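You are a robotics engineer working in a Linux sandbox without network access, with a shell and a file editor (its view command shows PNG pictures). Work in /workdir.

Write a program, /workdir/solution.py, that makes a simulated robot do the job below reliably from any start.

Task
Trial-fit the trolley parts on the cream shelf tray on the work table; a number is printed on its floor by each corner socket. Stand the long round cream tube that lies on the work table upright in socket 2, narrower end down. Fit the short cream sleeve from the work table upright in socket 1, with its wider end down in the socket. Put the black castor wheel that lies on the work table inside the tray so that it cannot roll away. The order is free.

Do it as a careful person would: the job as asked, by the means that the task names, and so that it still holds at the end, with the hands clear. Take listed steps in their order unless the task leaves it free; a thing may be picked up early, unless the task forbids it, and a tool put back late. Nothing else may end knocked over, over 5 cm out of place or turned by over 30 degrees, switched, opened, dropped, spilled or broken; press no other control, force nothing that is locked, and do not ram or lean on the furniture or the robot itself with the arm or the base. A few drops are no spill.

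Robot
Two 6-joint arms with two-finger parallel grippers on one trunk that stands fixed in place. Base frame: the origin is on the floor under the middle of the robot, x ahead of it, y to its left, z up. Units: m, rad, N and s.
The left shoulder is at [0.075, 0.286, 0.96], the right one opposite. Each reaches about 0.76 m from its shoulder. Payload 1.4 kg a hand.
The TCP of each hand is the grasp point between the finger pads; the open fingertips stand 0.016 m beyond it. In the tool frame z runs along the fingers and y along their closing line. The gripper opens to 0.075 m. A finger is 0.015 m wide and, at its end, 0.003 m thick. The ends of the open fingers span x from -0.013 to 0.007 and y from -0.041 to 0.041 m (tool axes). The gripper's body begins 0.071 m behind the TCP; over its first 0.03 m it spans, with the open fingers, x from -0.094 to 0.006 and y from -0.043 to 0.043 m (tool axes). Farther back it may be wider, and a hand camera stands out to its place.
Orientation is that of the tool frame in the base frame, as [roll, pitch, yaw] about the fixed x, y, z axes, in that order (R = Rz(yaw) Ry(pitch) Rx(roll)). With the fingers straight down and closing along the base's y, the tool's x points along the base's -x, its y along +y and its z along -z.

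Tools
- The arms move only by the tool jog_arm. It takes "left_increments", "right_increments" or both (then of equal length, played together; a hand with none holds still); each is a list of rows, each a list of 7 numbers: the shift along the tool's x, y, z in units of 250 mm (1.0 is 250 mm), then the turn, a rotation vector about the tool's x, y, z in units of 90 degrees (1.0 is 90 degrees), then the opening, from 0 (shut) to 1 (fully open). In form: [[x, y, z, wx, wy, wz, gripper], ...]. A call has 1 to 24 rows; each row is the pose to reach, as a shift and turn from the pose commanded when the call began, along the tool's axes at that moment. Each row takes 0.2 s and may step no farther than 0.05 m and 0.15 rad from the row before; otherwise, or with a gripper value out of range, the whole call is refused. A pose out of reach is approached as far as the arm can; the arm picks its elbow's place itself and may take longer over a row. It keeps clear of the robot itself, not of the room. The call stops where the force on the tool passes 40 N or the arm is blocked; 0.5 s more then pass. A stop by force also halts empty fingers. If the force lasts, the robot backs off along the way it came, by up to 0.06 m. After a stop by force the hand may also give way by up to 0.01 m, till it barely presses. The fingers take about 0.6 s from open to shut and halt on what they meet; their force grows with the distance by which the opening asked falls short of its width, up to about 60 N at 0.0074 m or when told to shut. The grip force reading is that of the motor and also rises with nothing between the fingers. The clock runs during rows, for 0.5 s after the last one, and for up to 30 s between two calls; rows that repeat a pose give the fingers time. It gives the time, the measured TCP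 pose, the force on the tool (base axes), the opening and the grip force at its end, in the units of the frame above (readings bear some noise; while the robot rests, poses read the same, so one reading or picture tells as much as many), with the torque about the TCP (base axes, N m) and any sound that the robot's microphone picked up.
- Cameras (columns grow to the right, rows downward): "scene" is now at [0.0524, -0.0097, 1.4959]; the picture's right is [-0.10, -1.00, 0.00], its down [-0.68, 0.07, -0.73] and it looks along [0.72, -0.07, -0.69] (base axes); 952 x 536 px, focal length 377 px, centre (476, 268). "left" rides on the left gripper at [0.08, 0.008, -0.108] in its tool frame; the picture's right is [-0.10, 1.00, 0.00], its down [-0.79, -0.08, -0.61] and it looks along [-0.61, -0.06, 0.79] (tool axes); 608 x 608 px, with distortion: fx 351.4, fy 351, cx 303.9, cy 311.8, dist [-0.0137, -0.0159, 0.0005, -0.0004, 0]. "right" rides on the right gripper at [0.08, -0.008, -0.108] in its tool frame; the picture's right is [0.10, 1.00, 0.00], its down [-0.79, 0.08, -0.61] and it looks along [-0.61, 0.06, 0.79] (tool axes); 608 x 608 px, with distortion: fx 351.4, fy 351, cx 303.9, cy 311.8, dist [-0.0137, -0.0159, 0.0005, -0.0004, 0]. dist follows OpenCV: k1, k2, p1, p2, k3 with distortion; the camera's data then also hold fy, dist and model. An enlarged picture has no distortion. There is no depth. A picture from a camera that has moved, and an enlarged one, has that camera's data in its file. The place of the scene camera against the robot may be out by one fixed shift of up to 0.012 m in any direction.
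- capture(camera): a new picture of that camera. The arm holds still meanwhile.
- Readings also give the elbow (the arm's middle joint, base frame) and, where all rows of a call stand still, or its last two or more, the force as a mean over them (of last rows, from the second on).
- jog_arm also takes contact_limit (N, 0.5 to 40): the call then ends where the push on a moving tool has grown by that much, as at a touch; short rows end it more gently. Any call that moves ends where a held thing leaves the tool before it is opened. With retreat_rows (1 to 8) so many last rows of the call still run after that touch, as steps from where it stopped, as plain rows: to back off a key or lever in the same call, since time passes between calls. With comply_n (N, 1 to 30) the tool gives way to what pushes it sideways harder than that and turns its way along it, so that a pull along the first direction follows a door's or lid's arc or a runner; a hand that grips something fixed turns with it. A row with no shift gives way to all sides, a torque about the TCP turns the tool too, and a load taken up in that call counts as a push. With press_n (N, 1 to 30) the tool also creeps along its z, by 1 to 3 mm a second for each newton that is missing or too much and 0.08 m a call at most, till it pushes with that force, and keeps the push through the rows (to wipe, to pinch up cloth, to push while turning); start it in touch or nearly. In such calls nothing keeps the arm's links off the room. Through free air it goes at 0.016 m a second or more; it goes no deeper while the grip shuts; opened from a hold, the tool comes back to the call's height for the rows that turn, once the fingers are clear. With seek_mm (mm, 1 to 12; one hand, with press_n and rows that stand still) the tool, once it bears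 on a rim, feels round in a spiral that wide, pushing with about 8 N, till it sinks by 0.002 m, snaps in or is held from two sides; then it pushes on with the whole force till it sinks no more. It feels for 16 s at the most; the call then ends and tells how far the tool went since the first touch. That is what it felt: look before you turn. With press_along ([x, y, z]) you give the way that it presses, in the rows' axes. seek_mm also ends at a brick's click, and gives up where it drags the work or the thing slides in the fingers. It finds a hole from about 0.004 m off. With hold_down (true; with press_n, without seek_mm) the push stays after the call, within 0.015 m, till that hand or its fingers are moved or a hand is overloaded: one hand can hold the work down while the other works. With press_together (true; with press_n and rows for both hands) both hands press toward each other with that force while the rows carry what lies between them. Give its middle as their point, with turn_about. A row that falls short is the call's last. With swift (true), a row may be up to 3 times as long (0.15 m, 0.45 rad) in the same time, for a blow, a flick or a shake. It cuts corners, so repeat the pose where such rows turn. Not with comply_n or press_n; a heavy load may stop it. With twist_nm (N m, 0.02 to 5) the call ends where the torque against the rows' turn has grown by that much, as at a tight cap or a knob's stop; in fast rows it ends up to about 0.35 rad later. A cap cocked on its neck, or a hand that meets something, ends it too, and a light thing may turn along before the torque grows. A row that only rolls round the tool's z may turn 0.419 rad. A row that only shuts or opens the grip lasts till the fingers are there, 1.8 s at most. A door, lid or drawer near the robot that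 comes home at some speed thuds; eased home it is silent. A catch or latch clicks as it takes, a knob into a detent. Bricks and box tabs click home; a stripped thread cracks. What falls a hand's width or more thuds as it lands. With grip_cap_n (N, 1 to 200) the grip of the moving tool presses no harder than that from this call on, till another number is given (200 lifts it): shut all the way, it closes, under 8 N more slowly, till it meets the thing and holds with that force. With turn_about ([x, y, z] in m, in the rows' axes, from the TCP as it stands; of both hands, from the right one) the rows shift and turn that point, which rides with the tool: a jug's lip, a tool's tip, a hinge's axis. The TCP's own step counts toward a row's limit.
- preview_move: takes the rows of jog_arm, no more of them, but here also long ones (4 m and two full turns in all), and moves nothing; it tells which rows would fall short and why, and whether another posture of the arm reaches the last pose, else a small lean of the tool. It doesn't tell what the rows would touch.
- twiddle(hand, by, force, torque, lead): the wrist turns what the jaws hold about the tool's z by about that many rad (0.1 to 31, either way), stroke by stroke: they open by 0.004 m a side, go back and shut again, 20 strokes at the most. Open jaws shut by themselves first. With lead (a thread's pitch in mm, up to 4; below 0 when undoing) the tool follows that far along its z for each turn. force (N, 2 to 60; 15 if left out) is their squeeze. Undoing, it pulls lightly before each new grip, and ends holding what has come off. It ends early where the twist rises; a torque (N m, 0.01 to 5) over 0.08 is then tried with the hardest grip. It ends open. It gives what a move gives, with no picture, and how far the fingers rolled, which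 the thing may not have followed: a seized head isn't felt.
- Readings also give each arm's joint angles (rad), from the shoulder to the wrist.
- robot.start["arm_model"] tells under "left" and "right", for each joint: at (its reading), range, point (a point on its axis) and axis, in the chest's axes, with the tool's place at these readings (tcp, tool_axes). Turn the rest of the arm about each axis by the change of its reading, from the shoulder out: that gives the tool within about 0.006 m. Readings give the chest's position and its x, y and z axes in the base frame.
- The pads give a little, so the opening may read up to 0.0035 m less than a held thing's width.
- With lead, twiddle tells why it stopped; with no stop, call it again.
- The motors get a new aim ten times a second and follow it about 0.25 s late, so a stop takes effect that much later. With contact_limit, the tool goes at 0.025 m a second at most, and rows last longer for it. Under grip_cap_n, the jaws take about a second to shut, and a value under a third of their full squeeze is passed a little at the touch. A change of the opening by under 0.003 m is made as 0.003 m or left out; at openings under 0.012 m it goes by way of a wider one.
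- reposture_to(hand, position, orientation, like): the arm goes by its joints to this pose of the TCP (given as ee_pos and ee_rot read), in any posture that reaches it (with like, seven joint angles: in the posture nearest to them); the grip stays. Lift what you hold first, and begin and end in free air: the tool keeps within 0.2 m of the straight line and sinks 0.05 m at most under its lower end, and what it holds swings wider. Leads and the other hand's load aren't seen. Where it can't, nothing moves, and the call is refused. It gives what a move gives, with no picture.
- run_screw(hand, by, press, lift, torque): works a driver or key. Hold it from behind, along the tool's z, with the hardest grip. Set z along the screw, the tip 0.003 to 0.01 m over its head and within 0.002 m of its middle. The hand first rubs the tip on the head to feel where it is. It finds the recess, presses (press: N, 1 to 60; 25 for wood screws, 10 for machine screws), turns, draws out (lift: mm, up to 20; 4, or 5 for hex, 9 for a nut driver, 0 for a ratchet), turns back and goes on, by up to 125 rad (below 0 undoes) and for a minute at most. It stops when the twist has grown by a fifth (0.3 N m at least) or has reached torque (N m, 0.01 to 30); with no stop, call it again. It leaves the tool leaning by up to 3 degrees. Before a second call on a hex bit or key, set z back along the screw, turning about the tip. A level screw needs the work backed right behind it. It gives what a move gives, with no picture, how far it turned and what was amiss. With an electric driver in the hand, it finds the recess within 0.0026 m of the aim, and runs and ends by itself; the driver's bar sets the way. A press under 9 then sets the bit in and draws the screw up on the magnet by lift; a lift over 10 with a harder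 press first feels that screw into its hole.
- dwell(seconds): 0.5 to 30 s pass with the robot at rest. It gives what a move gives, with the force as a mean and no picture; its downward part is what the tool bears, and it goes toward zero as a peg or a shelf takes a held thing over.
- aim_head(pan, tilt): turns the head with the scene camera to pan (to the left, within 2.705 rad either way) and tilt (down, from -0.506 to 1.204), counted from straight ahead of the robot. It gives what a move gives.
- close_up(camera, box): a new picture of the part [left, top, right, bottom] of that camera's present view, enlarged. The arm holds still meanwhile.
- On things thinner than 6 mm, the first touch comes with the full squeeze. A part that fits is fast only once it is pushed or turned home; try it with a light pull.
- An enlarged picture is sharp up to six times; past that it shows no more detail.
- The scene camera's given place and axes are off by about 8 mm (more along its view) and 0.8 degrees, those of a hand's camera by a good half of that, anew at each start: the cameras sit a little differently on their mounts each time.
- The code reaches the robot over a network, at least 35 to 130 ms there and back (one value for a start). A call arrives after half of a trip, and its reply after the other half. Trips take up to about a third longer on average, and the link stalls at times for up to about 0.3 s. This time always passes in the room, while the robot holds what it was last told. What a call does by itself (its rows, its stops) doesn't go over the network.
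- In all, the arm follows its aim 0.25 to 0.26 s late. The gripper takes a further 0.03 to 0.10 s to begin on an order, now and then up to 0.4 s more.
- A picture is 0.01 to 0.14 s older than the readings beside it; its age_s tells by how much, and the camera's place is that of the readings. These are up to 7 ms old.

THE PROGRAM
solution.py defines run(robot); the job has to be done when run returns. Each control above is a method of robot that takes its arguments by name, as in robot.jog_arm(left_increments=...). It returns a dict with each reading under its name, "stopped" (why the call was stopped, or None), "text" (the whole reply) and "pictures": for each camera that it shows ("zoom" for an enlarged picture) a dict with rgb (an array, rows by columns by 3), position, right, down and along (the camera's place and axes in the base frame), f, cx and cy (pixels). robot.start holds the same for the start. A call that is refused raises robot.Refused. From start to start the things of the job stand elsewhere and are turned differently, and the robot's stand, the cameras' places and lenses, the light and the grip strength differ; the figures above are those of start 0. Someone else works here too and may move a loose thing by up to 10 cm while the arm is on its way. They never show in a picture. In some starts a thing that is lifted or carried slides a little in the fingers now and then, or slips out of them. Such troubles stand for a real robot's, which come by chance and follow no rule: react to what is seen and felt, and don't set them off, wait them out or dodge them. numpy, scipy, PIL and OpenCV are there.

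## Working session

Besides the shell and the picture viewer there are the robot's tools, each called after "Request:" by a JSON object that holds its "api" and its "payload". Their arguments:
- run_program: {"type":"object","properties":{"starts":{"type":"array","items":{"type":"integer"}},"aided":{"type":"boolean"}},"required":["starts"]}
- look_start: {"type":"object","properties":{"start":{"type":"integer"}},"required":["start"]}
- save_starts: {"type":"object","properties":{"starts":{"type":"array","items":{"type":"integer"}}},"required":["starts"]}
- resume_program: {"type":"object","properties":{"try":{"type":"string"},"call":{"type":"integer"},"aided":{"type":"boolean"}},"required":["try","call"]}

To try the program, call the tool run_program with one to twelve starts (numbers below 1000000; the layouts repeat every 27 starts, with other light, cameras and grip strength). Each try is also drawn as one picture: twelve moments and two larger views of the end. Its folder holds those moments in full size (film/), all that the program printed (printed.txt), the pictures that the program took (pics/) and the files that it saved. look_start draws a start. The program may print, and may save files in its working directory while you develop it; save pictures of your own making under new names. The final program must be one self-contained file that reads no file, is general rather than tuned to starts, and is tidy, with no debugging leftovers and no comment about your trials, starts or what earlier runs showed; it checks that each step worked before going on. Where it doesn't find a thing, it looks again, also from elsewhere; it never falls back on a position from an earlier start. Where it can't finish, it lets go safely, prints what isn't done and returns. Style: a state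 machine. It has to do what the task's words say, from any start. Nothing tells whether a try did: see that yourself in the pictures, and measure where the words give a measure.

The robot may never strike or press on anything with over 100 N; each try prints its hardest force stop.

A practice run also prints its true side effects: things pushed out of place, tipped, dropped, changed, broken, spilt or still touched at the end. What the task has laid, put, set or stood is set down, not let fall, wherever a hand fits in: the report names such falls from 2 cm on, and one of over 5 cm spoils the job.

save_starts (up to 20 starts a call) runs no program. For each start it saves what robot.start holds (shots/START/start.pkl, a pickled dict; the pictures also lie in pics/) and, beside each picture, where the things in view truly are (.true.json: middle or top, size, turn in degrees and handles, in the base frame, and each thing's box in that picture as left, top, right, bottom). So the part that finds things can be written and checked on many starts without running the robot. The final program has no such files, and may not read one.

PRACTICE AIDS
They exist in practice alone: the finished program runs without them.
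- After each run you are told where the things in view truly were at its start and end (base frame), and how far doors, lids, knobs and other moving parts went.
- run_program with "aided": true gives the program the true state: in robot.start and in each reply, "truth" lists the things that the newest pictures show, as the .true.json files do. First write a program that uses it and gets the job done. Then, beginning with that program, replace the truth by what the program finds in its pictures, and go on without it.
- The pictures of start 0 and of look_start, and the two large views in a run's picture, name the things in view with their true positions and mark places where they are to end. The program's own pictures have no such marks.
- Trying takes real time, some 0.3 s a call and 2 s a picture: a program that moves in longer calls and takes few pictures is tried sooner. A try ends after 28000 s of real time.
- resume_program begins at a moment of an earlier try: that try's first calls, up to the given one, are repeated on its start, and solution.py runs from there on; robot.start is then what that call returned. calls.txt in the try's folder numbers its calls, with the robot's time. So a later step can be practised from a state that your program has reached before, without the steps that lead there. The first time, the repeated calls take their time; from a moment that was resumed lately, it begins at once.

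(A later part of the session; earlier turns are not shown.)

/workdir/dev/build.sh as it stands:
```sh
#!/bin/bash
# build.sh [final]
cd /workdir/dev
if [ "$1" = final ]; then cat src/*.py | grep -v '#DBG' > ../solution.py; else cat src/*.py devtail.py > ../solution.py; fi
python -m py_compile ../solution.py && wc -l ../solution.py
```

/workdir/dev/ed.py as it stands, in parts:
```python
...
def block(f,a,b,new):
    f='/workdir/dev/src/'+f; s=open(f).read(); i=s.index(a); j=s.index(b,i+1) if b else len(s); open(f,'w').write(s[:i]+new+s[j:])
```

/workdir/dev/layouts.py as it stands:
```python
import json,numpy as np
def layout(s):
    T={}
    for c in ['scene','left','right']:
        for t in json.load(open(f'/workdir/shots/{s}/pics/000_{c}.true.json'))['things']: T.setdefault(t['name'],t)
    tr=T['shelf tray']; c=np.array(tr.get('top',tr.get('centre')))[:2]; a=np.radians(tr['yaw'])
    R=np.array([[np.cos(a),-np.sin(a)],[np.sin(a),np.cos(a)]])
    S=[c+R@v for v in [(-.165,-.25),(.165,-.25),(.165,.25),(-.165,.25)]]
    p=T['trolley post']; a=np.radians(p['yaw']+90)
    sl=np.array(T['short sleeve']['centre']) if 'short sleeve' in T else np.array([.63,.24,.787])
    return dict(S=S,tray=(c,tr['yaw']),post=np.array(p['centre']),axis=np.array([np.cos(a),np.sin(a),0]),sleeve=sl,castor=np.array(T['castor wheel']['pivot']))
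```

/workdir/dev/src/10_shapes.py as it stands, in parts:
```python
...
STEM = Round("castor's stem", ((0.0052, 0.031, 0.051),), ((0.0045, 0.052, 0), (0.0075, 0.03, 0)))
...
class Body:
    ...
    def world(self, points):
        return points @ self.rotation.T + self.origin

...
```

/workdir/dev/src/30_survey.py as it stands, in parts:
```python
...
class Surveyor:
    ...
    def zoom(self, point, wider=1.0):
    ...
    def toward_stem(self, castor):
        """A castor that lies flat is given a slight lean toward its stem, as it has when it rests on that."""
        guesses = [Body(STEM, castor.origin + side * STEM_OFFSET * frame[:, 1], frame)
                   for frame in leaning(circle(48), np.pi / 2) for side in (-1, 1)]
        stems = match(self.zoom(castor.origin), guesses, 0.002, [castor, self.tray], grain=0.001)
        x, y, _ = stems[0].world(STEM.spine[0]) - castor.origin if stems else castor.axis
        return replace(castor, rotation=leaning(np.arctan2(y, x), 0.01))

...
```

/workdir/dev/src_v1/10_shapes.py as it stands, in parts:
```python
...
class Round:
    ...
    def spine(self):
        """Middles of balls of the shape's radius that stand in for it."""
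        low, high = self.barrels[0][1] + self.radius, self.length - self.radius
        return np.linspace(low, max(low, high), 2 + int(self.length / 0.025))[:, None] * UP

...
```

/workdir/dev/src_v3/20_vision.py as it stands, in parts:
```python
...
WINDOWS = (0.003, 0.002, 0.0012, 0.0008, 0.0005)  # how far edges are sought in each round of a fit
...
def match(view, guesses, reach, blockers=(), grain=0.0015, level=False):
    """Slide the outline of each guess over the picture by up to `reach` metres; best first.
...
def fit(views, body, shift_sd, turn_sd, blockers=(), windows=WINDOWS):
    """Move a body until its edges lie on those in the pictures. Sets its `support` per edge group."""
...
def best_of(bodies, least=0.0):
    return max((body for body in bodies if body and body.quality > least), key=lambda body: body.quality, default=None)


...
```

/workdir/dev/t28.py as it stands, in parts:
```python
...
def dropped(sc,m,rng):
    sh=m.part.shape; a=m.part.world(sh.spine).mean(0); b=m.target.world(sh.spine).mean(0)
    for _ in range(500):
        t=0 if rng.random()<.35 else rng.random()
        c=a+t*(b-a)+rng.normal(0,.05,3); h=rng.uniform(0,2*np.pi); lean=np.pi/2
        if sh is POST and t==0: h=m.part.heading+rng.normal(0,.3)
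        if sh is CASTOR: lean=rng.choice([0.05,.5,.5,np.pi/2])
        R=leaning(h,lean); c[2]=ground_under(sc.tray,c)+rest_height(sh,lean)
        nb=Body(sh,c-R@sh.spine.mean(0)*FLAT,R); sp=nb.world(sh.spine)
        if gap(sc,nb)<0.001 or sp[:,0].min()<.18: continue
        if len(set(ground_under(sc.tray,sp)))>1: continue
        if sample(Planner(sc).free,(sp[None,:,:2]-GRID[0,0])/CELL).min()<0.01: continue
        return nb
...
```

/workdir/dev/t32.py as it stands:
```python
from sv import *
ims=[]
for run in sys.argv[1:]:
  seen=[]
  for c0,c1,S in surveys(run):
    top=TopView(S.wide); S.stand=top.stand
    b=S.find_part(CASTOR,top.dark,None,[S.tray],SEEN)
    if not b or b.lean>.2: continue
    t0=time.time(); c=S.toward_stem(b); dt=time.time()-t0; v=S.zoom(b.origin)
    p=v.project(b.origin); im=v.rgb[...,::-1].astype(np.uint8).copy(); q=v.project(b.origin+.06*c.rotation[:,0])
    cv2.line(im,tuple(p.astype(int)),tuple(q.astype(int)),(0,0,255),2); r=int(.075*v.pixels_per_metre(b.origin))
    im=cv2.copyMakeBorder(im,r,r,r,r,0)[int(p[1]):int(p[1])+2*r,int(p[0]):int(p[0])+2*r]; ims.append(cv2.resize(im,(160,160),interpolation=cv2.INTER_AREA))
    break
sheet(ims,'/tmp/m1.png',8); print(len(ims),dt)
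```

View /tmp/m1.png

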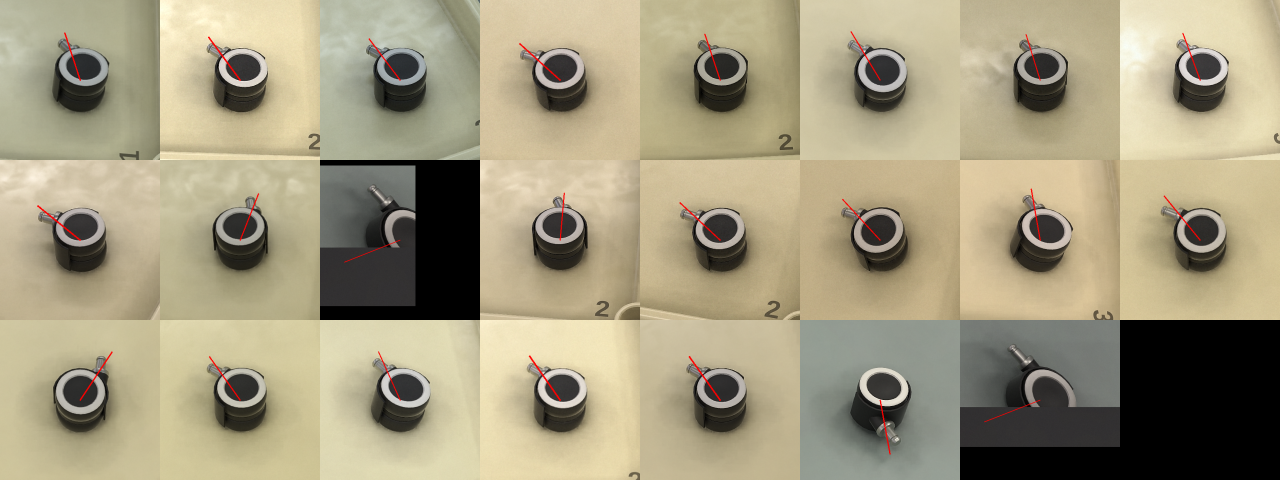

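```bash
cd /workdir/dev; python3 - <<'E'
from ed import *
block('30_survey.py','''        stems = match(self.zoom(castor.origin)''','''        return replace(castor, rotation''','''        view, blockers = self.zoom(castor.origin), [castor, self.tray]
        matches = match(view, guesses, 0.002, blockers, grain=0.001)[:12]
        stem = best_of(fit([view], body, 0.002, 0.05, blockers, WINDOWS[2:]) for body in matches)
        x, y, _ = stem.world(STEM.spine[-1]) - castor.origin if stem else castor.axis
''')
E
cd /workdir/runs; export OMP_NUM_THREADS=1 OPENBLAS_NUM_THREADS=1; R=$(ls -d 031_* 034_* 036_* | grep -v 1009); cd ../dev; rm /tmp/m1.png; timeout 570 python3 t32.py $R
```

```text
23 0.17887210845947266
```

View /tmp/m1.png

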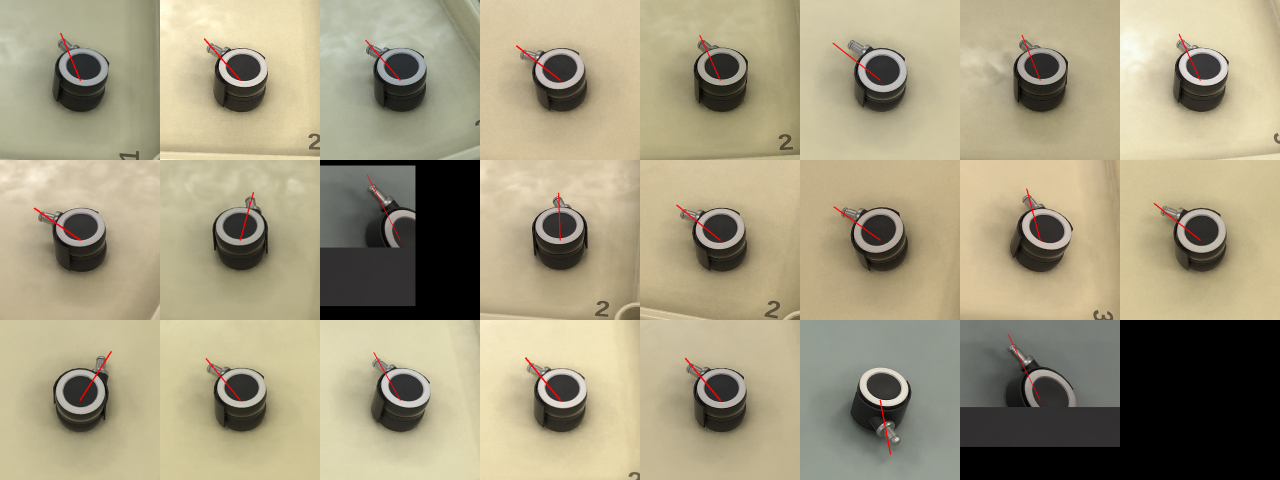

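```bash
cd /workdir/dev; export OMP_NUM_THREADS=1 OPENBLAS_NUM_THREADS=1; (python3 t4.py $(seq 0 13) > /tmp/a3.txt & python3 t4.py $(seq 14 26) > /tmp/b3.txt; wait); diff <(cat /tmp/a0.txt /tmp/b0.txt | sed 's/([0-9,]*)//g; s/ [0-9]*s$//') <(cat /tmp/a3.txt /tmp/b3.txt | sed 's/([0-9,]*)//g; s/ [0-9]*s$//') | grep '>'| cut -c1-140 | grep '^>'; grep -c -E "XXX|NONE|NOSH" /tmp/a3.txt /tmp/b3.txt; sed -i 's/sample(Planner(sc).free,(sp\[None,:,:2\]-GRID\[0,0\])\/CELL)/on_grid(Planner(sc).free,sp)/' t28.py; rm /tmp/dr/*; nohup python3 t28.py 2 4 l 0 2 4 6 8 10 12 14 16 18 20 22 24 26 > /tmp/d1.txt 2>&1 & nohup python3 t28.py 2 4 l 1 3 5 7 9 11 13 15 17 19 21 23 25 > /tmp/d2.txt 2>&1 & sleep 1
```

```text
> 13 ca:R0/15>[ .43 -.03]0T TRAY[-.1  -.03]0R[ .46 -.14] sh:L47/35>[.46 .07]0T sh:R47/54 lo:R150/120>[.25 .04]15T lo:L64/70 BACKR[ .36 -.17]
> 19 ca:R0/15>[.39 .  ]0T TRAY[-.07  .  ]0R[ .43 -.13] sh:L47/35>[.5  .11]0T sh:R47/54 lo:R150/120>[.25 .14]-15T lo:L64/70 BACKR[ .36 -.13]
> 24 ca:R0/45>[.43 .21]0T TRAY[-.04 -.06]26L[.35 .13] sh:L47/35>[.29 .63]0 sh:L47/54 lo:L80/132>[.32 .21]45T lo:L64/70 BACKL[.34 .08]
/tmp/a3.txt:0
/tmp/b3.txt:0
```

```bash
sleep 560; cat /tmp/d1.txt /tmp/d2.txt | awk '{print $2,$3}' | sort | uniq -c; grep -h FAIL /tmp/d1.txt /tmp/d2.txt; tail -qn1 /tmp/d1.txt /tmp/d2.txt
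```

```text
      2 lo FAIL
    194 lo OK
4 lo FAIL [ 0.64  -0.382] -1.68 1.57 out wall 101 
13 lo FAIL [0.756 0.201] -1.49 1.57 out wall 18 
26 lo OK [0.448 0.084] -0.24 1.57 in wall 4 loL
25 lo OK [ 0.485 -0.43 ] -1.77 1.57 out wall 167 loR
```

```bash
cd /workdir/dev; ./build.sh; python3 -c "print([s%27 for s in (2011,2017,2022,2049,2014,2005)])"
```

```text
2031 ../solution.py
[13, 19, 24, 24, 16, 7]
```

Request:
{"api": "run_program", "payload": {"starts": [2011,2017,2022,2049,2014,2005], "aided": true}}

```text
start 2011: the program ran to its end; ended at 606 s after 358 calls; force stops 0; side effects: none; picture: runs/041_start2011/film.png
truly, at the start (base frame, m): trolley post middle [0.402, -0.321, 0.777], turned -124.0 degrees; castor middle [0.246, -0.335, 0.768], turned 140.0 degrees; shelf tray top [0.555, 0.034, 0.771], turned 91.0 degrees; short sleeve middle [0.463, 0.339, 0.787], turned -26.0 degrees; shelf tray socket number 1 top [0.807, -0.129, 0.785], turned 91.0 degrees; castor wheel middle [0.223, -0.352, 0.799], turned to 57.9 degrees (shut 0.0, open 360.0); castor swivel middle [0.224, -0.35, 0.784], turned to -8.3 degrees (shut 0.0, open 360.0); castor wheel middle [0.213, -0.359, 0.778], turned to 58.6 degrees (shut 0.0, open 360.0); shelf tray middle [0.555, 0.034, 0.783], turned 91.0 degrees
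truly, at the end (base frame, m): trolley post middle [0.801, 0.194, 0.955], turned -41.0 degrees; shelf tray socket number 2 top [0.801, 0.194, 0.785], turned 89.0 degrees; castor middle [0.456, 0.035, 0.792], turned 152.0 degrees; shelf tray top [0.547, 0.034, 0.771], turned 89.0 degrees; short sleeve middle [0.794, -0.136, 0.811], turned -52.0 degrees; shelf tray socket number 1 top [0.794, -0.136, 0.785], turned 89.0 degrees
truly, parts that move: castor wheel turns from 0 (shut) to 360 (open) degrees: 57.9 at the start, 57.9 to 58.6 on the way, 57.9 at the end; castor swivel turns from 0 (shut) to 360 (open) degrees: -8.3 at the start, -8.3 to -8.3 on the way, -8.3 at the end; castor wheel turns from 0 (shut) to 360 (open) degrees: 59.1 at the start, 57.8 to 59.1 on the way, 57.8 at the end; castor wheel turns from 0 (shut) to 360 (open) degrees: 59 at the start, 57.8 to 59 on the way, 57.8 at the end; castor wheel turns from 0 (shut) to 360 (open) degrees: 59 at the start, 57.8 to 59 on the way, 57.8 at the end; castor wheel turns from 0 (shut) to 360 (open) degrees: 59 at the start, 57.8 to 59 on the way, 57.8 at the end; castor wheel turns from 0 (shut) to 360 (open) degrees: 59 at the start, 57.8 to 59 on the way, 57.8 at the end; castor wheel turns from 0 (shut) to 360 (open) degrees: 59 at the start, 57.8 to 59 on the way, 57.8 at the end
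All three parts are in place.

start 2017: the program ran to its end; ended at 514 s after 287 calls; force stops 0; side effects: none; picture: runs/041_start2017/film.png
truly, at the start (base frame, m): trolley post middle [0.402, -0.321, 0.777], turned -124.0 degrees; shelf tray socket number 2 top [0.788, 0.2, 0.785], turned 88.0 degrees; castor middle [0.246, -0.335, 0.768], turned 140.0 degrees; shelf tray top [0.534, 0.042, 0.771], turned 88.0 degrees; short sleeve middle [0.467, 0.313, 0.787], turned -90.0 degrees; shelf tray socket number 1 top [0.78, -0.13, 0.785], turned 88.0 degrees; castor wheel middle [0.223, -0.352, 0.799], turned to 57.9 degrees (shut 0.0, open 360.0); castor swivel middle [0.224, -0.35, 0.784], turned to -8.3 degrees (shut 0.0, open 360.0); castor wheel middle [0.213, -0.359, 0.778], turned to 58.6 degrees (shut 0.0, open 360.0); shelf tray middle [0.534, 0.042, 0.783], turned 88.0 degrees
truly, at the end (base frame, m): trolley post middle [0.777, 0.209, 0.955], turned -48.0 degrees; shelf tray socket number 2 top [0.777, 0.209, 0.785], turned 90.0 degrees; castor middle [0.422, 0.03, 0.792], turned 159.0 degrees; shelf tray top [0.527, 0.045, 0.771], turned 90.0 degrees; short sleeve middle [0.777, -0.121, 0.811], turned -171.0 degrees; shelf tray socket number 1 top [0.777, -0.121, 0.785], turned 90.0 degrees
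truly, parts that move: castor wheel turns from 0 (shut) to 360 (open) degrees: 57.9 at the start, 57.9 to 58.6 on the way, 57.9 at the end; castor swivel turns from 0 (shut) to 360 (open) degrees: -8.3 at the start, -8.3 to -8.3 on the way, -8.3 at the end; castor wheel turns from 0 (shut) to 360 (open) degrees: 58.8 at the start, 58 to 58.8 on the way, 58 at the end; castor wheel turns from 0 (shut) to 360 (open) degrees: 58.6 at the start, 58 to 58.6 on the way, 58 at the end; castor wheel turns from 0 (shut) to 360 (open) degrees: 58.6 at the start, 58 to 58.6 on the way, 58 at the end; castor wheel turns from 0 (shut) to 360 (open) degrees: 58.6 at the start, 58 to 58.6 on the way, 58 at the end; castor wheel turns from 0 (shut) to 360 (open) degrees: 58.6 at the start, 58 to 58.6 on the way, 58 at the end; castor wheel turns from 0 (shut) to 360 (open) degrees: 58.6 at the start, 58 to 58.6 on the way, 58 at the end
All three parts are in place.

start 2022: the program ran to its end; ended at 502 s after 294 calls; force stops 0; side effects: none; picture: runs/041_start2022/film.png
truly, at the start (base frame, m): trolley post middle [0.652, -0.013, 0.777], turned -79.0 degrees; castor middle [0.552, -0.133, 0.768], turned -175.0 degrees; shelf tray top [0.506, 0.363, 0.771], turned 125.0 degrees; shelf tray socket number 1 top [0.805, 0.37, 0.785], turned 125.0 degrees; castor wheel middle [0.548, -0.162, 0.799], turned to 57.9 degrees (shut 0.0, open 360.0); castor wheel middle [0.545, -0.174, 0.778], turned to 58.6 degrees (shut 0.0, open 360.0); castor swivel middle [0.547, -0.159, 0.784], turned to -8.3 degrees (shut 0.0, open 360.0); shelf tray middle [0.506, 0.363, 0.783], turned 125.0 degrees
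truly, at the end (base frame, m): trolley post middle [0.626, 0.622, 0.955], turned 43.0 degrees; shelf tray socket number 2 top [0.626, 0.622, 0.785], turned 123.0 degrees; castor middle [0.437, 0.243, 0.792], turned 177.0 degrees; shelf tray top [0.505, 0.347, 0.771], turned 123.0 degrees; short sleeve middle [0.805, 0.345, 0.811], turned 149.0 degrees; shelf tray socket number 1 top [0.805, 0.345, 0.785], turned 123.0 degrees
truly, parts that move: castor wheel turns from 0 (shut) to 360 (open) degrees: 57.9 at the start, 57.9 to 58.6 on the way, 57.9 at the end; castor swivel turns from 0 (shut) to 360 (open) degrees: -8.3 at the start, -8.3 to -3.9 on the way, -3.9 at the end; castor wheel turns from 0 (shut) to 360 (open) degrees: 54.5 at the start, 54.5 to 57.8 on the way, 57.8 at the end; castor wheel turns from 0 (shut) to 360 (open) degrees: 54.5 at the start, 54.5 to 57.8 on the way, 57.8 at the end; castor wheel turns from 0 (shut) to 360 (open) degrees: 54.5 at the start, 54.5 to 57.8 on the way, 57.8 at the end; castor wheel turns from 0 (shut) to 360 (open) degrees: 54.5 at the start, 54.5 to 57.8 on the way, 57.8 at the end; castor wheel turns from 0 (shut) to 360 (open) degrees: 54.5 at the start, 54.5 to 57.7 on the way, 57.7 at the end; castor wheel turns from 0 (shut) to 360 (open) degrees: 54.5 at the start, 54.5 to 57.7 on the way, 57.7 at the end
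carry_to_socket: the short sleeve doesn't sit right in the fingers
All three parts are in place.

start 2049: the program ran to its end; ended at 597 s after 344 calls; force stops 0; side effects: none; picture: runs/041_start2049/film.png
truly, at the start (base frame, m): trolley post middle [0.652, -0.013, 0.777], turned -79.0 degrees; shelf tray socket number 2 top [0.617, 0.641, 0.785], turned 125.0 degrees; castor middle [0.552, -0.133, 0.768], turned -175.0 degrees; shelf tray top [0.506, 0.363, 0.771], turned 125.0 degrees; shelf tray socket number 1 top [0.805, 0.37, 0.785], turned 125.0 degrees; shelf tray middle [0.506, 0.363, 0.783], turned 125.0 degrees; castor wheel middle [0.548, -0.162, 0.799], turned to 57.9 degrees (shut 0.0, open 360.0); castor wheel middle [0.545, -0.174, 0.778], turned to 58.6 degrees (shut 0.0, open 360.0); castor swivel middle [0.547, -0.159, 0.784], turned to -8.3 degrees (shut 0.0, open 360.0)
truly, at the end (base frame, m): trolley post middle [0.641, 0.65, 0.955], turned -34.0 degrees; shelf tray socket number 2 top [0.641, 0.65, 0.785], turned 123.0 degrees; castor middle [0.448, 0.27, 0.792], turned -174.0 degrees; shelf tray top [0.523, 0.374, 0.771], turned 123.0 degrees; short sleeve middle [0.822, 0.374, 0.811], turned 79.0 degrees; shelf tray socket number 1 top [0.822, 0.374, 0.785], turned 123.0 degrees
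truly, parts that move: castor wheel turns from 0 (shut) to 360 (open) degrees: 57.9 at the start, 57.9 to 58.6 on the way, 57.9 at the end; castor swivel turns from 0 (shut) to 360 (open) degrees: -8.3 at the start, -8.8 to -8.3 on the way, -8.8 at the end; castor wheel turns from 0 (shut) to 360 (open) degrees: 57.4 at the start, 57.4 to 57.9 on the way, 57.9 at the end; castor wheel turns from 0 (shut) to 360 (open) degrees: 57.4 at the start, 57.4 to 57.9 on the way, 57.9 at the end; castor wheel turns from 0 (shut) to 360 (open) degrees: 57.5 at the start, 57.5 to 57.9 on the way, 57.9 at the end; castor wheel turns from 0 (shut) to 360 (open) degrees: 57.5 at the start, 57.5 to 57.9 on the way, 57.9 at the end; castor wheel turns from 0 (shut) to 360 (open) degrees: 57.5 at the start, 57.5 to 57.9 on the way, 57.9 at the end; castor wheel turns from 0 (shut) to 360 (open) degrees: 57.5 at the start, 57.5 to 57.9 on the way, 57.9 at the end
pick: the right arm was stopped: stopped in row 3 (right hand): the arm was blocked (hand on something outside); the commanded pose is now the measured one
All three parts are in place.

start 2014: the program ran to its end; ended at 510 s after 299 calls; force stops 0; side effects: none; picture: runs/041_start2014/film.png
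truly, at the start (base frame, m): trolley post middle [0.452, -0.171, 0.777], turned -124.0 degrees; shelf tray socket number 2 top [0.811, 0.313, 0.785], turned 81.0 degrees; castor middle [0.296, -0.185, 0.768], turned 140.0 degrees; shelf tray top [0.539, 0.187, 0.771], turned 81.0 degrees; short sleeve middle [0.518, 0.468, 0.787], turned -87.0 degrees; shelf tray socket number 1 top [0.762, -0.014, 0.785], turned 81.0 degrees; castor wheel middle [0.273, -0.202, 0.799], turned to 57.9 degrees (shut 0.0, open 360.0); castor wheel middle [0.263, -0.209, 0.778], turned to 58.6 degrees (shut 0.0, open 360.0); castor swivel middle [0.274, -0.2, 0.784], turned to -8.3 degrees (shut 0.0, open 360.0); shelf tray middle [0.539, 0.187, 0.783], turned 81.0 degrees
truly, at the end (base frame, m): trolley post middle [0.808, 0.315, 0.955], turned 2.0 degrees; shelf tray socket number 2 top [0.808, 0.315, 0.785], turned 82.0 degrees; castor middle [0.43, 0.169, 0.792], turned 158.0 degrees; shelf tray top [0.537, 0.188, 0.771], turned 82.0 degrees; short sleeve middle [0.76, -0.012, 0.811], turned -153.0 degrees; shelf tray socket number 1 top [0.76, -0.012, 0.785], turned 82.0 degrees
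truly, parts that move: castor wheel turns from 0 (shut) to 360 (open) degrees: 57.9 at the start, 57.9 to 58.6 on the way, 58.6 at the end; castor swivel turns from 0 (shut) to 360 (open) degrees: -8.3 at the start, -8.3 to -8.2 on the way, -8.2 at the end; castor wheel turns from 0 (shut) to 360 (open) degrees: 59.2 at the start, 58 to 59.2 on the way, 58 at the end; castor wheel turns from 0 (shut) to 360 (open) degrees: 59.2 at the start, 58 to 59.2 on the way, 58 at the end; castor wheel turns from 0 (shut) to 360 (open) degrees: 59.2 at the start, 58 to 59.2 on the way, 58 at the end; castor wheel turns from 0 (shut) to 360 (open) degrees: 59.2 at the start, 58 to 59.2 on the way, 58 at the end; castor wheel turns from 0 (shut) to 360 (open) degrees: 59.2 at the start, 58 to 59.2 on the way, 58 at the end; castor wheel turns from 0 (shut) to 360 (open) degrees: 59.2 at the start, 58 to 59.2 on the way, 58 at the end
All three parts are in place.

start 2005: the program ran to its end; ended at 910 s after 533 calls; force stops 0; side effects: none; picture: runs/041_start2005/film.png
truly, at the start (base frame, m): trolley post middle [0.452, -0.471, 0.777], turned -124.0 degrees; shelf tray socket number 2 top [0.8, 0.175, 0.785], turned 91.0 degrees; castor middle [0.296, -0.485, 0.768], turned 140.0 degrees; shelf tray top [0.553, 0.005, 0.771], turned 91.0 degrees; short sleeve middle [0.449, 0.259, 0.787], turned 3.0 degrees; shelf tray socket number 1 top [0.806, -0.155, 0.785], turned 91.0 degrees; castor wheel middle [0.273, -0.502, 0.799], turned to 57.9 degrees (shut 0.0, open 360.0); castor swivel middle [0.274, -0.5, 0.784], turned to -8.3 degrees (shut 0.0, open 360.0); castor wheel middle [0.262, -0.509, 0.778], turned to 58.6 degrees (shut 0.0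, open 360.0); shelf tray middle [0.553, 0.005, 0.783], turned 91.0 degrees
truly, at the end (base frame, m): trolley post middle [0.792, 0.184, 0.955], turned -57.0 degrees; shelf tray socket number 2 top [0.792, 0.184, 0.785], turned 92.0 degrees; castor middle [0.454, -0.004, 0.792], turned 147.0 degrees; shelf tray top [0.547, 0.012, 0.771], turned 92.0 degrees; short sleeve middle [0.802, -0.146, 0.811], turned -22.0 degrees; shelf tray socket number 1 top [0.802, -0.146, 0.785], turned 92.0 degrees
truly, parts that move: castor wheel turns from 0 (shut) to 360 (open) degrees: 57.9 at the start, 57.9 to 58.6 on the way, 58.6 at the end; castor swivel turns from 0 (shut) to 360 (open) degrees: -8.3 at the start, -8.3 to -8 on the way, -8 at the end; castor wheel turns from 0 (shut) to 360 (open) degrees: 59.1 at the start, 58 to 59.1 on the way, 58 at the end; castor wheel turns from 0 (shut) to 360 (open) degrees: 58.4 at the start, 58 to 58.4 on the way, 58 at the end; castor wheel turns from 0 (shut) to 360 (open) degrees: 58.4 at the start, 58 to 58.4 on the way, 58 at the end; castor wheel turns from 0 (shut) to 360 (open) degrees: 58.4 at the start, 58 to 58.4 on the way, 58 at the end; castor wheel turns from 0 (shut) to 360 (open) degrees: 58.4 at the start, 58 to 58.4 on the way, 58 at the end; castor wheel turns from 0 (shut) to 360 (open) degrees: 58.4 at the start, 58 to 58.4 on the way, 58 at the end
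pick: the short sleeve isn't where it was seen
pick: the long tube left the fingers
carry_to_socket: the socket isn't where it was seen
carry_to_socket: the long tube left the fingers
pick: the long tube left the fingers
All three parts are in place.
```

```bash
cd /workdir; grep -B26 -A4 "TROUBLE the right arm" runs/041_start2049/log.txt | grep -v cand | cut -c1-170 | head -32; echo ------; grep -E "^\[[0-9]+\] (move|TROUBLE|tray|slide)|trolley post \[" runs/041_start2005/log.txt | cut -c1-150 | head -44
```

```text
[200]   off 0.08 [1.3, 0.7, -1.6] [-0.2, 0.2, 0.0]
[201].    jog 5 [19.9, 4.5, -38.3] miss [-1.3, 3.5, 10.1] [-5.4, -2.2, 3.6]
[202].    jog 2 [1.3, -3.5, -10.1] miss [5.0, 5.2, 9.3] [-3.8, -2.9, 4.5]
[203].    jog 2 [-5.0, -5.2, -9.3] miss [5.1, 4.9, 8.8] [-7.1, -2.2, 6.1]
[204]   sight Round (0.82, [0.0, -4.1, 0.9], [0.2, 0.2, 0.3])
[204]   off 0.035 [9.7, -8.4, 5.6] [-1.0, 1.5, -0.6]
[205].    jog 3 [-3.6, -9.2, -10.0] miss [4.0, 8.4, 9.4] [-4.2, -0.7, 8.5]
[206].    jog 3 [-4.0, -8.4, -9.4] miss [4.0, 7.9, 8.8] [-5.6, -1.6, 10.8]
[207].    jog 3 [-4.0, -7.9, -8.8] miss [3.8, 7.3, 8.3] [-4.9, 0.6, 12.0]
[208].    jog 4 [8.0, 16.3, 18.1] miss [-7.8, -14.5, -15.8] [-5.5, -2.8, 9.6]
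[209]   sight Round (0.81, [0.1, -0.4, 0.1], [0.0, -0.0, 0.1])
[209]   off 0.035 [10.0, -8.7, 6.8] [0.4, -1.6, 0.2]
[210].    jog 3 [-3.9, -9.6, -10.7] miss [11.3, 7.8, 8.7] [3.7, 4.8, 10.2]
[211].    jog 3 [-11.3, -7.8, -8.7] miss [10.8, 7.3, 7.8] [1.1, 2.7, 10.1]
[212].    jog 3 [-10.8, -7.3, -7.8] miss [3.6, 4.6, 4.4] [-4.8, -0.9, 10.7]
[213]   sight Round (0.82, [2.3, -2.0, -0.8], [-0.0, 0.5, -0.1])
[213]   off 0.035 [8.4, -5.8, 1.2] [-1.0, 1.7, 0.2]
[214].    jog 5 [11.7, -3.6, -35.9] miss [2.6, 5.5, 24.0] [-9.8, -3.5, 5.9]
[215].    jog 4 [-2.6, -5.5, -24.0] miss [14.2, 8.5, 22.6] [-6.9, -2.9, 10.3]
[216].    jog 4 [-14.2, -8.5, -22.6] miss [13.8, 7.7, 21.6] [-5.2, -2.1, 13.3]
[217]   sight Round (0.79, [-0.2, 0.8, 0.8], [-0.1, -0.3, -0.1])
[217]   off 0.0 [23.9, -4.4, 10.0] [-2.1, 3.1, -0.1]
[218].    jog 4 [-13.5, -6.6, -21.6] miss [12.9, 6.3, 20.5] [-1.3, -0.7, 18.3]
[219].    jog 4 [-12.9, -6.3, -20.5] miss [11.9, 5.8, 19.6] [-2.2, -1.6, 21.3]
[220] TEXT stopped in row 3 (right hand): the arm was blocked (hand on something outside); the commanded pose is now the measured one
[220].    jog 3 [-11.9, -5.8, -19.6] miss [16.8, 10.5, 23.6] [1.2, 0.9, 1.1]
[220] TROUBLE the right arm was stopped: stopped in row 3 (right hand): the arm was blocked (hand on something outside); the commanded pose is now the measured one
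[220] == RECOVER
[221].    jog 1 [0.0, 0.0, 0.0] miss [0.1, 0.0, 0.3] [0.0, -0.2, 0.6]
[222].    jog 9 [-26.3, -6.3, 92.1] miss [-6.7, -5.7, -17.9] [-0.4, -1.4, -1.7]
[222] == SURVEY
------
[19] tray [549.5, 6.8, 805.0] -88.3 0.85 {3: 0, 4: 1, 1: 2, 2: 3} from home [0.0, 0.0, 0.0] 0.0 true [0.553, 0.005, 0.771]
[19]    trolley post [453.3, -470.4, 776.0] q 0.81 lean 90.1 head -33.5 err [1.3, 0.6, -1.0] 90  [-482.9, -555.7, -28.7]
[19] move castor wheel PICK right [0.   0.   0.26 0.   1.  ] [425.0, -35.0, 792.0] [7.9, -26.0, -33.1] False
[54] tray [549.5, 6.8, 805.0] -88.3 0.85 {3: 0, 4: 1, 1: 2, 2: 3} from home [0.0, 0.0, 0.0] 0.0 true [0.553, 0.005, 0.771]
[54]    trolley post [453.3, -470.3, 776.1] q 0.82 lean 90.1 head -33.5 err [1.3, 0.7, -0.9] 90  [-483.0, -555.7, -28.6]
[54] move short sleeve SLIDE_TRAY left [0.05 0.01 0.61 0.   1.  ] [489.5, 6.8, 805.0] [0.0, 0.0, -8.6] False
[54] slide left [-60.0, 0.0, 0.0] [0.0, 0.0, -8.6] at [289.9, 49.0, 798.0]
[80] tray [505.0, -0.1, 805.0] -97.0 0.86 {3: 0, 4: 1, 1: 2, 2: 3} from home [-44.5, -6.9, 0.0] -8.7 true [0.508, -0.002, 0.771]
[80]    trolley post [453.3, -470.4, 776.0] q 0.81 lean 90.1 head -33.5 err [1.3, 0.6, -1.0] 90  [-461.7, -509.6, -28.8]
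[80] move short sleeve PICK left [0.05 0.01 0.61 0.   1.  ] [495.0, 70.0, 770.5] [0.0, -0.2, -12.2] False
[129] tray [505.0, -0.1, 805.0] -97.0 0.86 {3: 0, 4: 1, 1: 2, 2: 3} from home [-44.6, -6.9, 0.0] -8.7 true [0.508, -0.002, 0.771]
[129]    trolley post [453.3, -470.4, 776.0] q 0.81 lean 90.1 head -33.5 err [1.3, 0.6, -1.0] 90  [-461.7, -509.6, -28.8]
[129] move short sleeve PICK right [0.05 0.01 0.94 0.2  1.  ] [732.9, -194.5, 785.0] [0.0, -0.7, -6.1] True
[134] TROUBLE the short sleeve isn't where it was seen
[157] tray [505.0, -0.1, 805.0] -97.0 0.86 {3: 0, 4: 1, 1: 2, 2: 3} from home [-44.6, -6.9, 0.0] -8.7 true [0.508, -0.002, 0.771]
[157]    trolley post [453.3, -470.3, 776.0] q 0.82 lean 90.1 head -33.5 err [1.3, 0.7, -1.0] 90  [-461.7, -509.6, -28.7]
[157] move short sleeve PICK right [0.05 0.01 0.94 0.2  1.  ] [732.9, -194.5, 785.0] [0.1, -1.0, -9.1] True
[222] tray [507.7, -0.5, 805.0] -96.5 0.81 {3: 0, 4: 1, 1: 2, 2: 3} from home [-41.9, -7.3, 0.0] -8.2 true [0.511, -0.002, 0.771]
[222]    trolley post [453.3, -470.3, 776.0] q 0.8 lean 90.1 head -33.5 err [1.3, 0.7, -1.0] 90  [-463.2, -511.6, -28.7]
[222] move long tube SLIDE_TRAY right [0.06 0.   1.15 0.   1.  ] [467.7, -0.5, 805.0] [0.0, 0.0, 0.0] False
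[222] slide right [-40.0, 0.0, 0.0] [0.0, 0.0, 0.0] at [388.6, -161.3, 798.0]
[248] tray [480.1, 4.6, 805.0] -96.8 0.79 {3: 0, 4: 1, 1: 2, 2: 3} from home [-69.4, -2.2, 0.0] -8.6 true [0.484, 0.003, 0.771]
[248]    trolley post [453.3, -470.4, 775.9] q 0.81 lean 90.1 head -33.5 err [1.3, 0.6, -1.1] 90  [-436.4, -515.2, -28.8]
[248] move long tube PICK right [0.15 0.   2.09 0.2  0.  ] [285.0, 105.0, 788.5] [-0.0, -0.1, 18.5] False
[285] tray [480.1, 4.6, 805.0] -96.8 0.79 {3: 0, 4: 1, 1: 2, 2: 3} from home [-69.4, -2.2, 0.0] -8.6 true [0.484, 0.003, 0.771]
[285]    trolley post [448.2, 63.4, 787.0] q 0.77 lean 89.9 head -15.1 err [-3.8, 1.4, -2.0] 90  [-464.0, -31.0, -18.2]
[285] move long tube PICK left [0.15 0.   1.83 0.2  0.  ] [320.0, 280.0, 777.5] [-0.0, 0.1, 90.1] False
[298] TROUBLE the long tube left the fingers
[325] tray [480.1, 4.6, 805.0] -96.8 0.79 {3: 0, 4: 1, 1: 2, 2: 3} from home [-69.4, -2.2, 0.0] -8.6 true [0.484, 0.003, 0.771]
[325]    trolley post [443.5, 69.1, 787.5] q 0.77 lean 90.0 head -15.6 err [-3.5, 1.1, -1.5] 90  [-468.3, -23.7, -17.5]
[325] move long tube PICK left [0.08 0.   1.83 0.5  0.  ] [320.0, 280.0, 777.5] [-0.0, 0.0, 90.6] False
[365] tray [480.1, 4.6, 805.0] -96.8 0.79 {3: 0, 4: 1, 1: 2, 2: 3} from home [-69.4, -2.2, 0.0] -8.6 true [0.484, 0.003, 0.771]
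[365]    trolley post [349.0, 450.1, 776.4] q 0.83 lean 90.1 head 76.2 err [-7.0, 1.1, -1.6] 90  [-439.4, 146.3, -28.3]
[365] move long tube PICK left [0.06 0.   1.22 0.   1.  ] [748.0, 138.7, 785.0] [59.1, -75.3, -59.0] True
[379] TROUBLE the socket isn't where it was seen
[406] tray [480.1, 4.6, 805.0] -96.8 0.79 {3: 0, 4: 1, 1: 2, 2: 3} from home [-69.4, -2.2, 0.0] -8.6 true [0.484, 0.003, 0.771]
[406]    trolley post [319.7, 446.7, 775.8] q 0.81 lean 90.0 head 92.5 err [-7.3, 0.7, -2.2] 90  [-421.0, 138.2, -29.3]
[406] move long tube PICK left [0.06 0.   1.22 0.   1.  ] [748.0, 138.7, 785.0] [71.1, -68.1, -71.1] True
[417] TROUBLE the long tube left the fingers
[430] tray [480.1, 4.6, 805.0] -96.8 0.79 {3: 0, 4: 1, 1: 2, 2: 3} from home [-69.4, -2.2, 0.0] -8.6 true [0.484, 0.003, 0.771]
[430]    trolley post [469.6, 428.9, 778.2] q 0.81 lean 90.3 head 76.4 err [-8.4, 0.9, 0.2] 90  [-318.4, 125.0, -25.8]
[430] move long tube PICK left [0.06 0.   1.22 0.   1.  ] [748.0, 138.6, 785.0] [59.4, -75.5, -59.0] True
[442] TROUBLE the long tube left the fingers
[456] tray [480.1, 4.6, 805.0] -96.8 0.79 {3: 0, 4: 1, 1: 2, 2: 3} from home [-69.4, -2.2, 0.0] -8.6 true [0.484, 0.003, 0.771]
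```

```bash
cd /workdir; cat dev/build.sh; wc -l dev/src/*.py; ls runs | tail -20; ls runs/041_start2049/snap | sed -n 1,200p | tr '\n' ' '
```

```text
#!/bin/bash
# build.sh [final]
cd /workdir/dev
if [ "$1" = final ]; then cat src/*.py | grep -v '#DBG' > ../solution.py; else cat src/*.py devtail.py > ../solution.py; fi
python -m py_compile ../solution.py && wc -l ../solution.py
    66 dev/src/00_head.py
   234 dev/src/10_shapes.py
   257 dev/src/20_vision.py
   354 dev/src/30_survey.py
   145 dev/src/40_kinematics.py
   269 dev/src/50_plan.py
   261 dev/src/60_arm.py
   397 dev/src/70_job.py
  1983 total
034_start1017
034_start1018
034_start1019
034_start1020
034_start1021
034_start1022
034_start1023
035_start1012
035_start1015
036_start1012
037_start1015
038_start7
039_start1012
040_start1012
041_start2005
041_start2011
041_start2014
041_start2017
041_start2022
041_start2049
018_1.jpg 020_2.jpg 023_3.jpg 025_4.jpg 059_5.jpg 086_6.jpg 110_7.jpg 112_8.jpg 114_9.jpg 116_0.jpg 119_1.jpg 122_2.jpg 148_3.jpg 150_4.jpg 152_5.jpg 154_6.jpg 157_7.jpg 162_8.jpg 162_9.jpg 165_0.jpg 165_1.jpg 165_2.jpg 168_3.jpg 168_4.jpg 168_5.jpg 171_6.jpg 171_7.jpg 171_8.jpg 175_9.jpg 178_0.jpg 198_1.jpg 200_2.jpg 204_3.jpg 209_4.jpg 213_5.jpg 217_6.jpg 239_7.jpg 241_8.jpg 243_9.jpg 245_0.jpg 248_1.jpg 250_2.jpg 277_3.jpg 279_4.jpg 281_5.jpg 284_6.jpg 289_7.jpg 289_8.jpg 292_0.jpg 292_1.jpg 292_9.jpg 295_2.jpg 295_3.jpg 295_4.jpg 299_5.jpg 302_6.jpg 323_7.jpg 
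```

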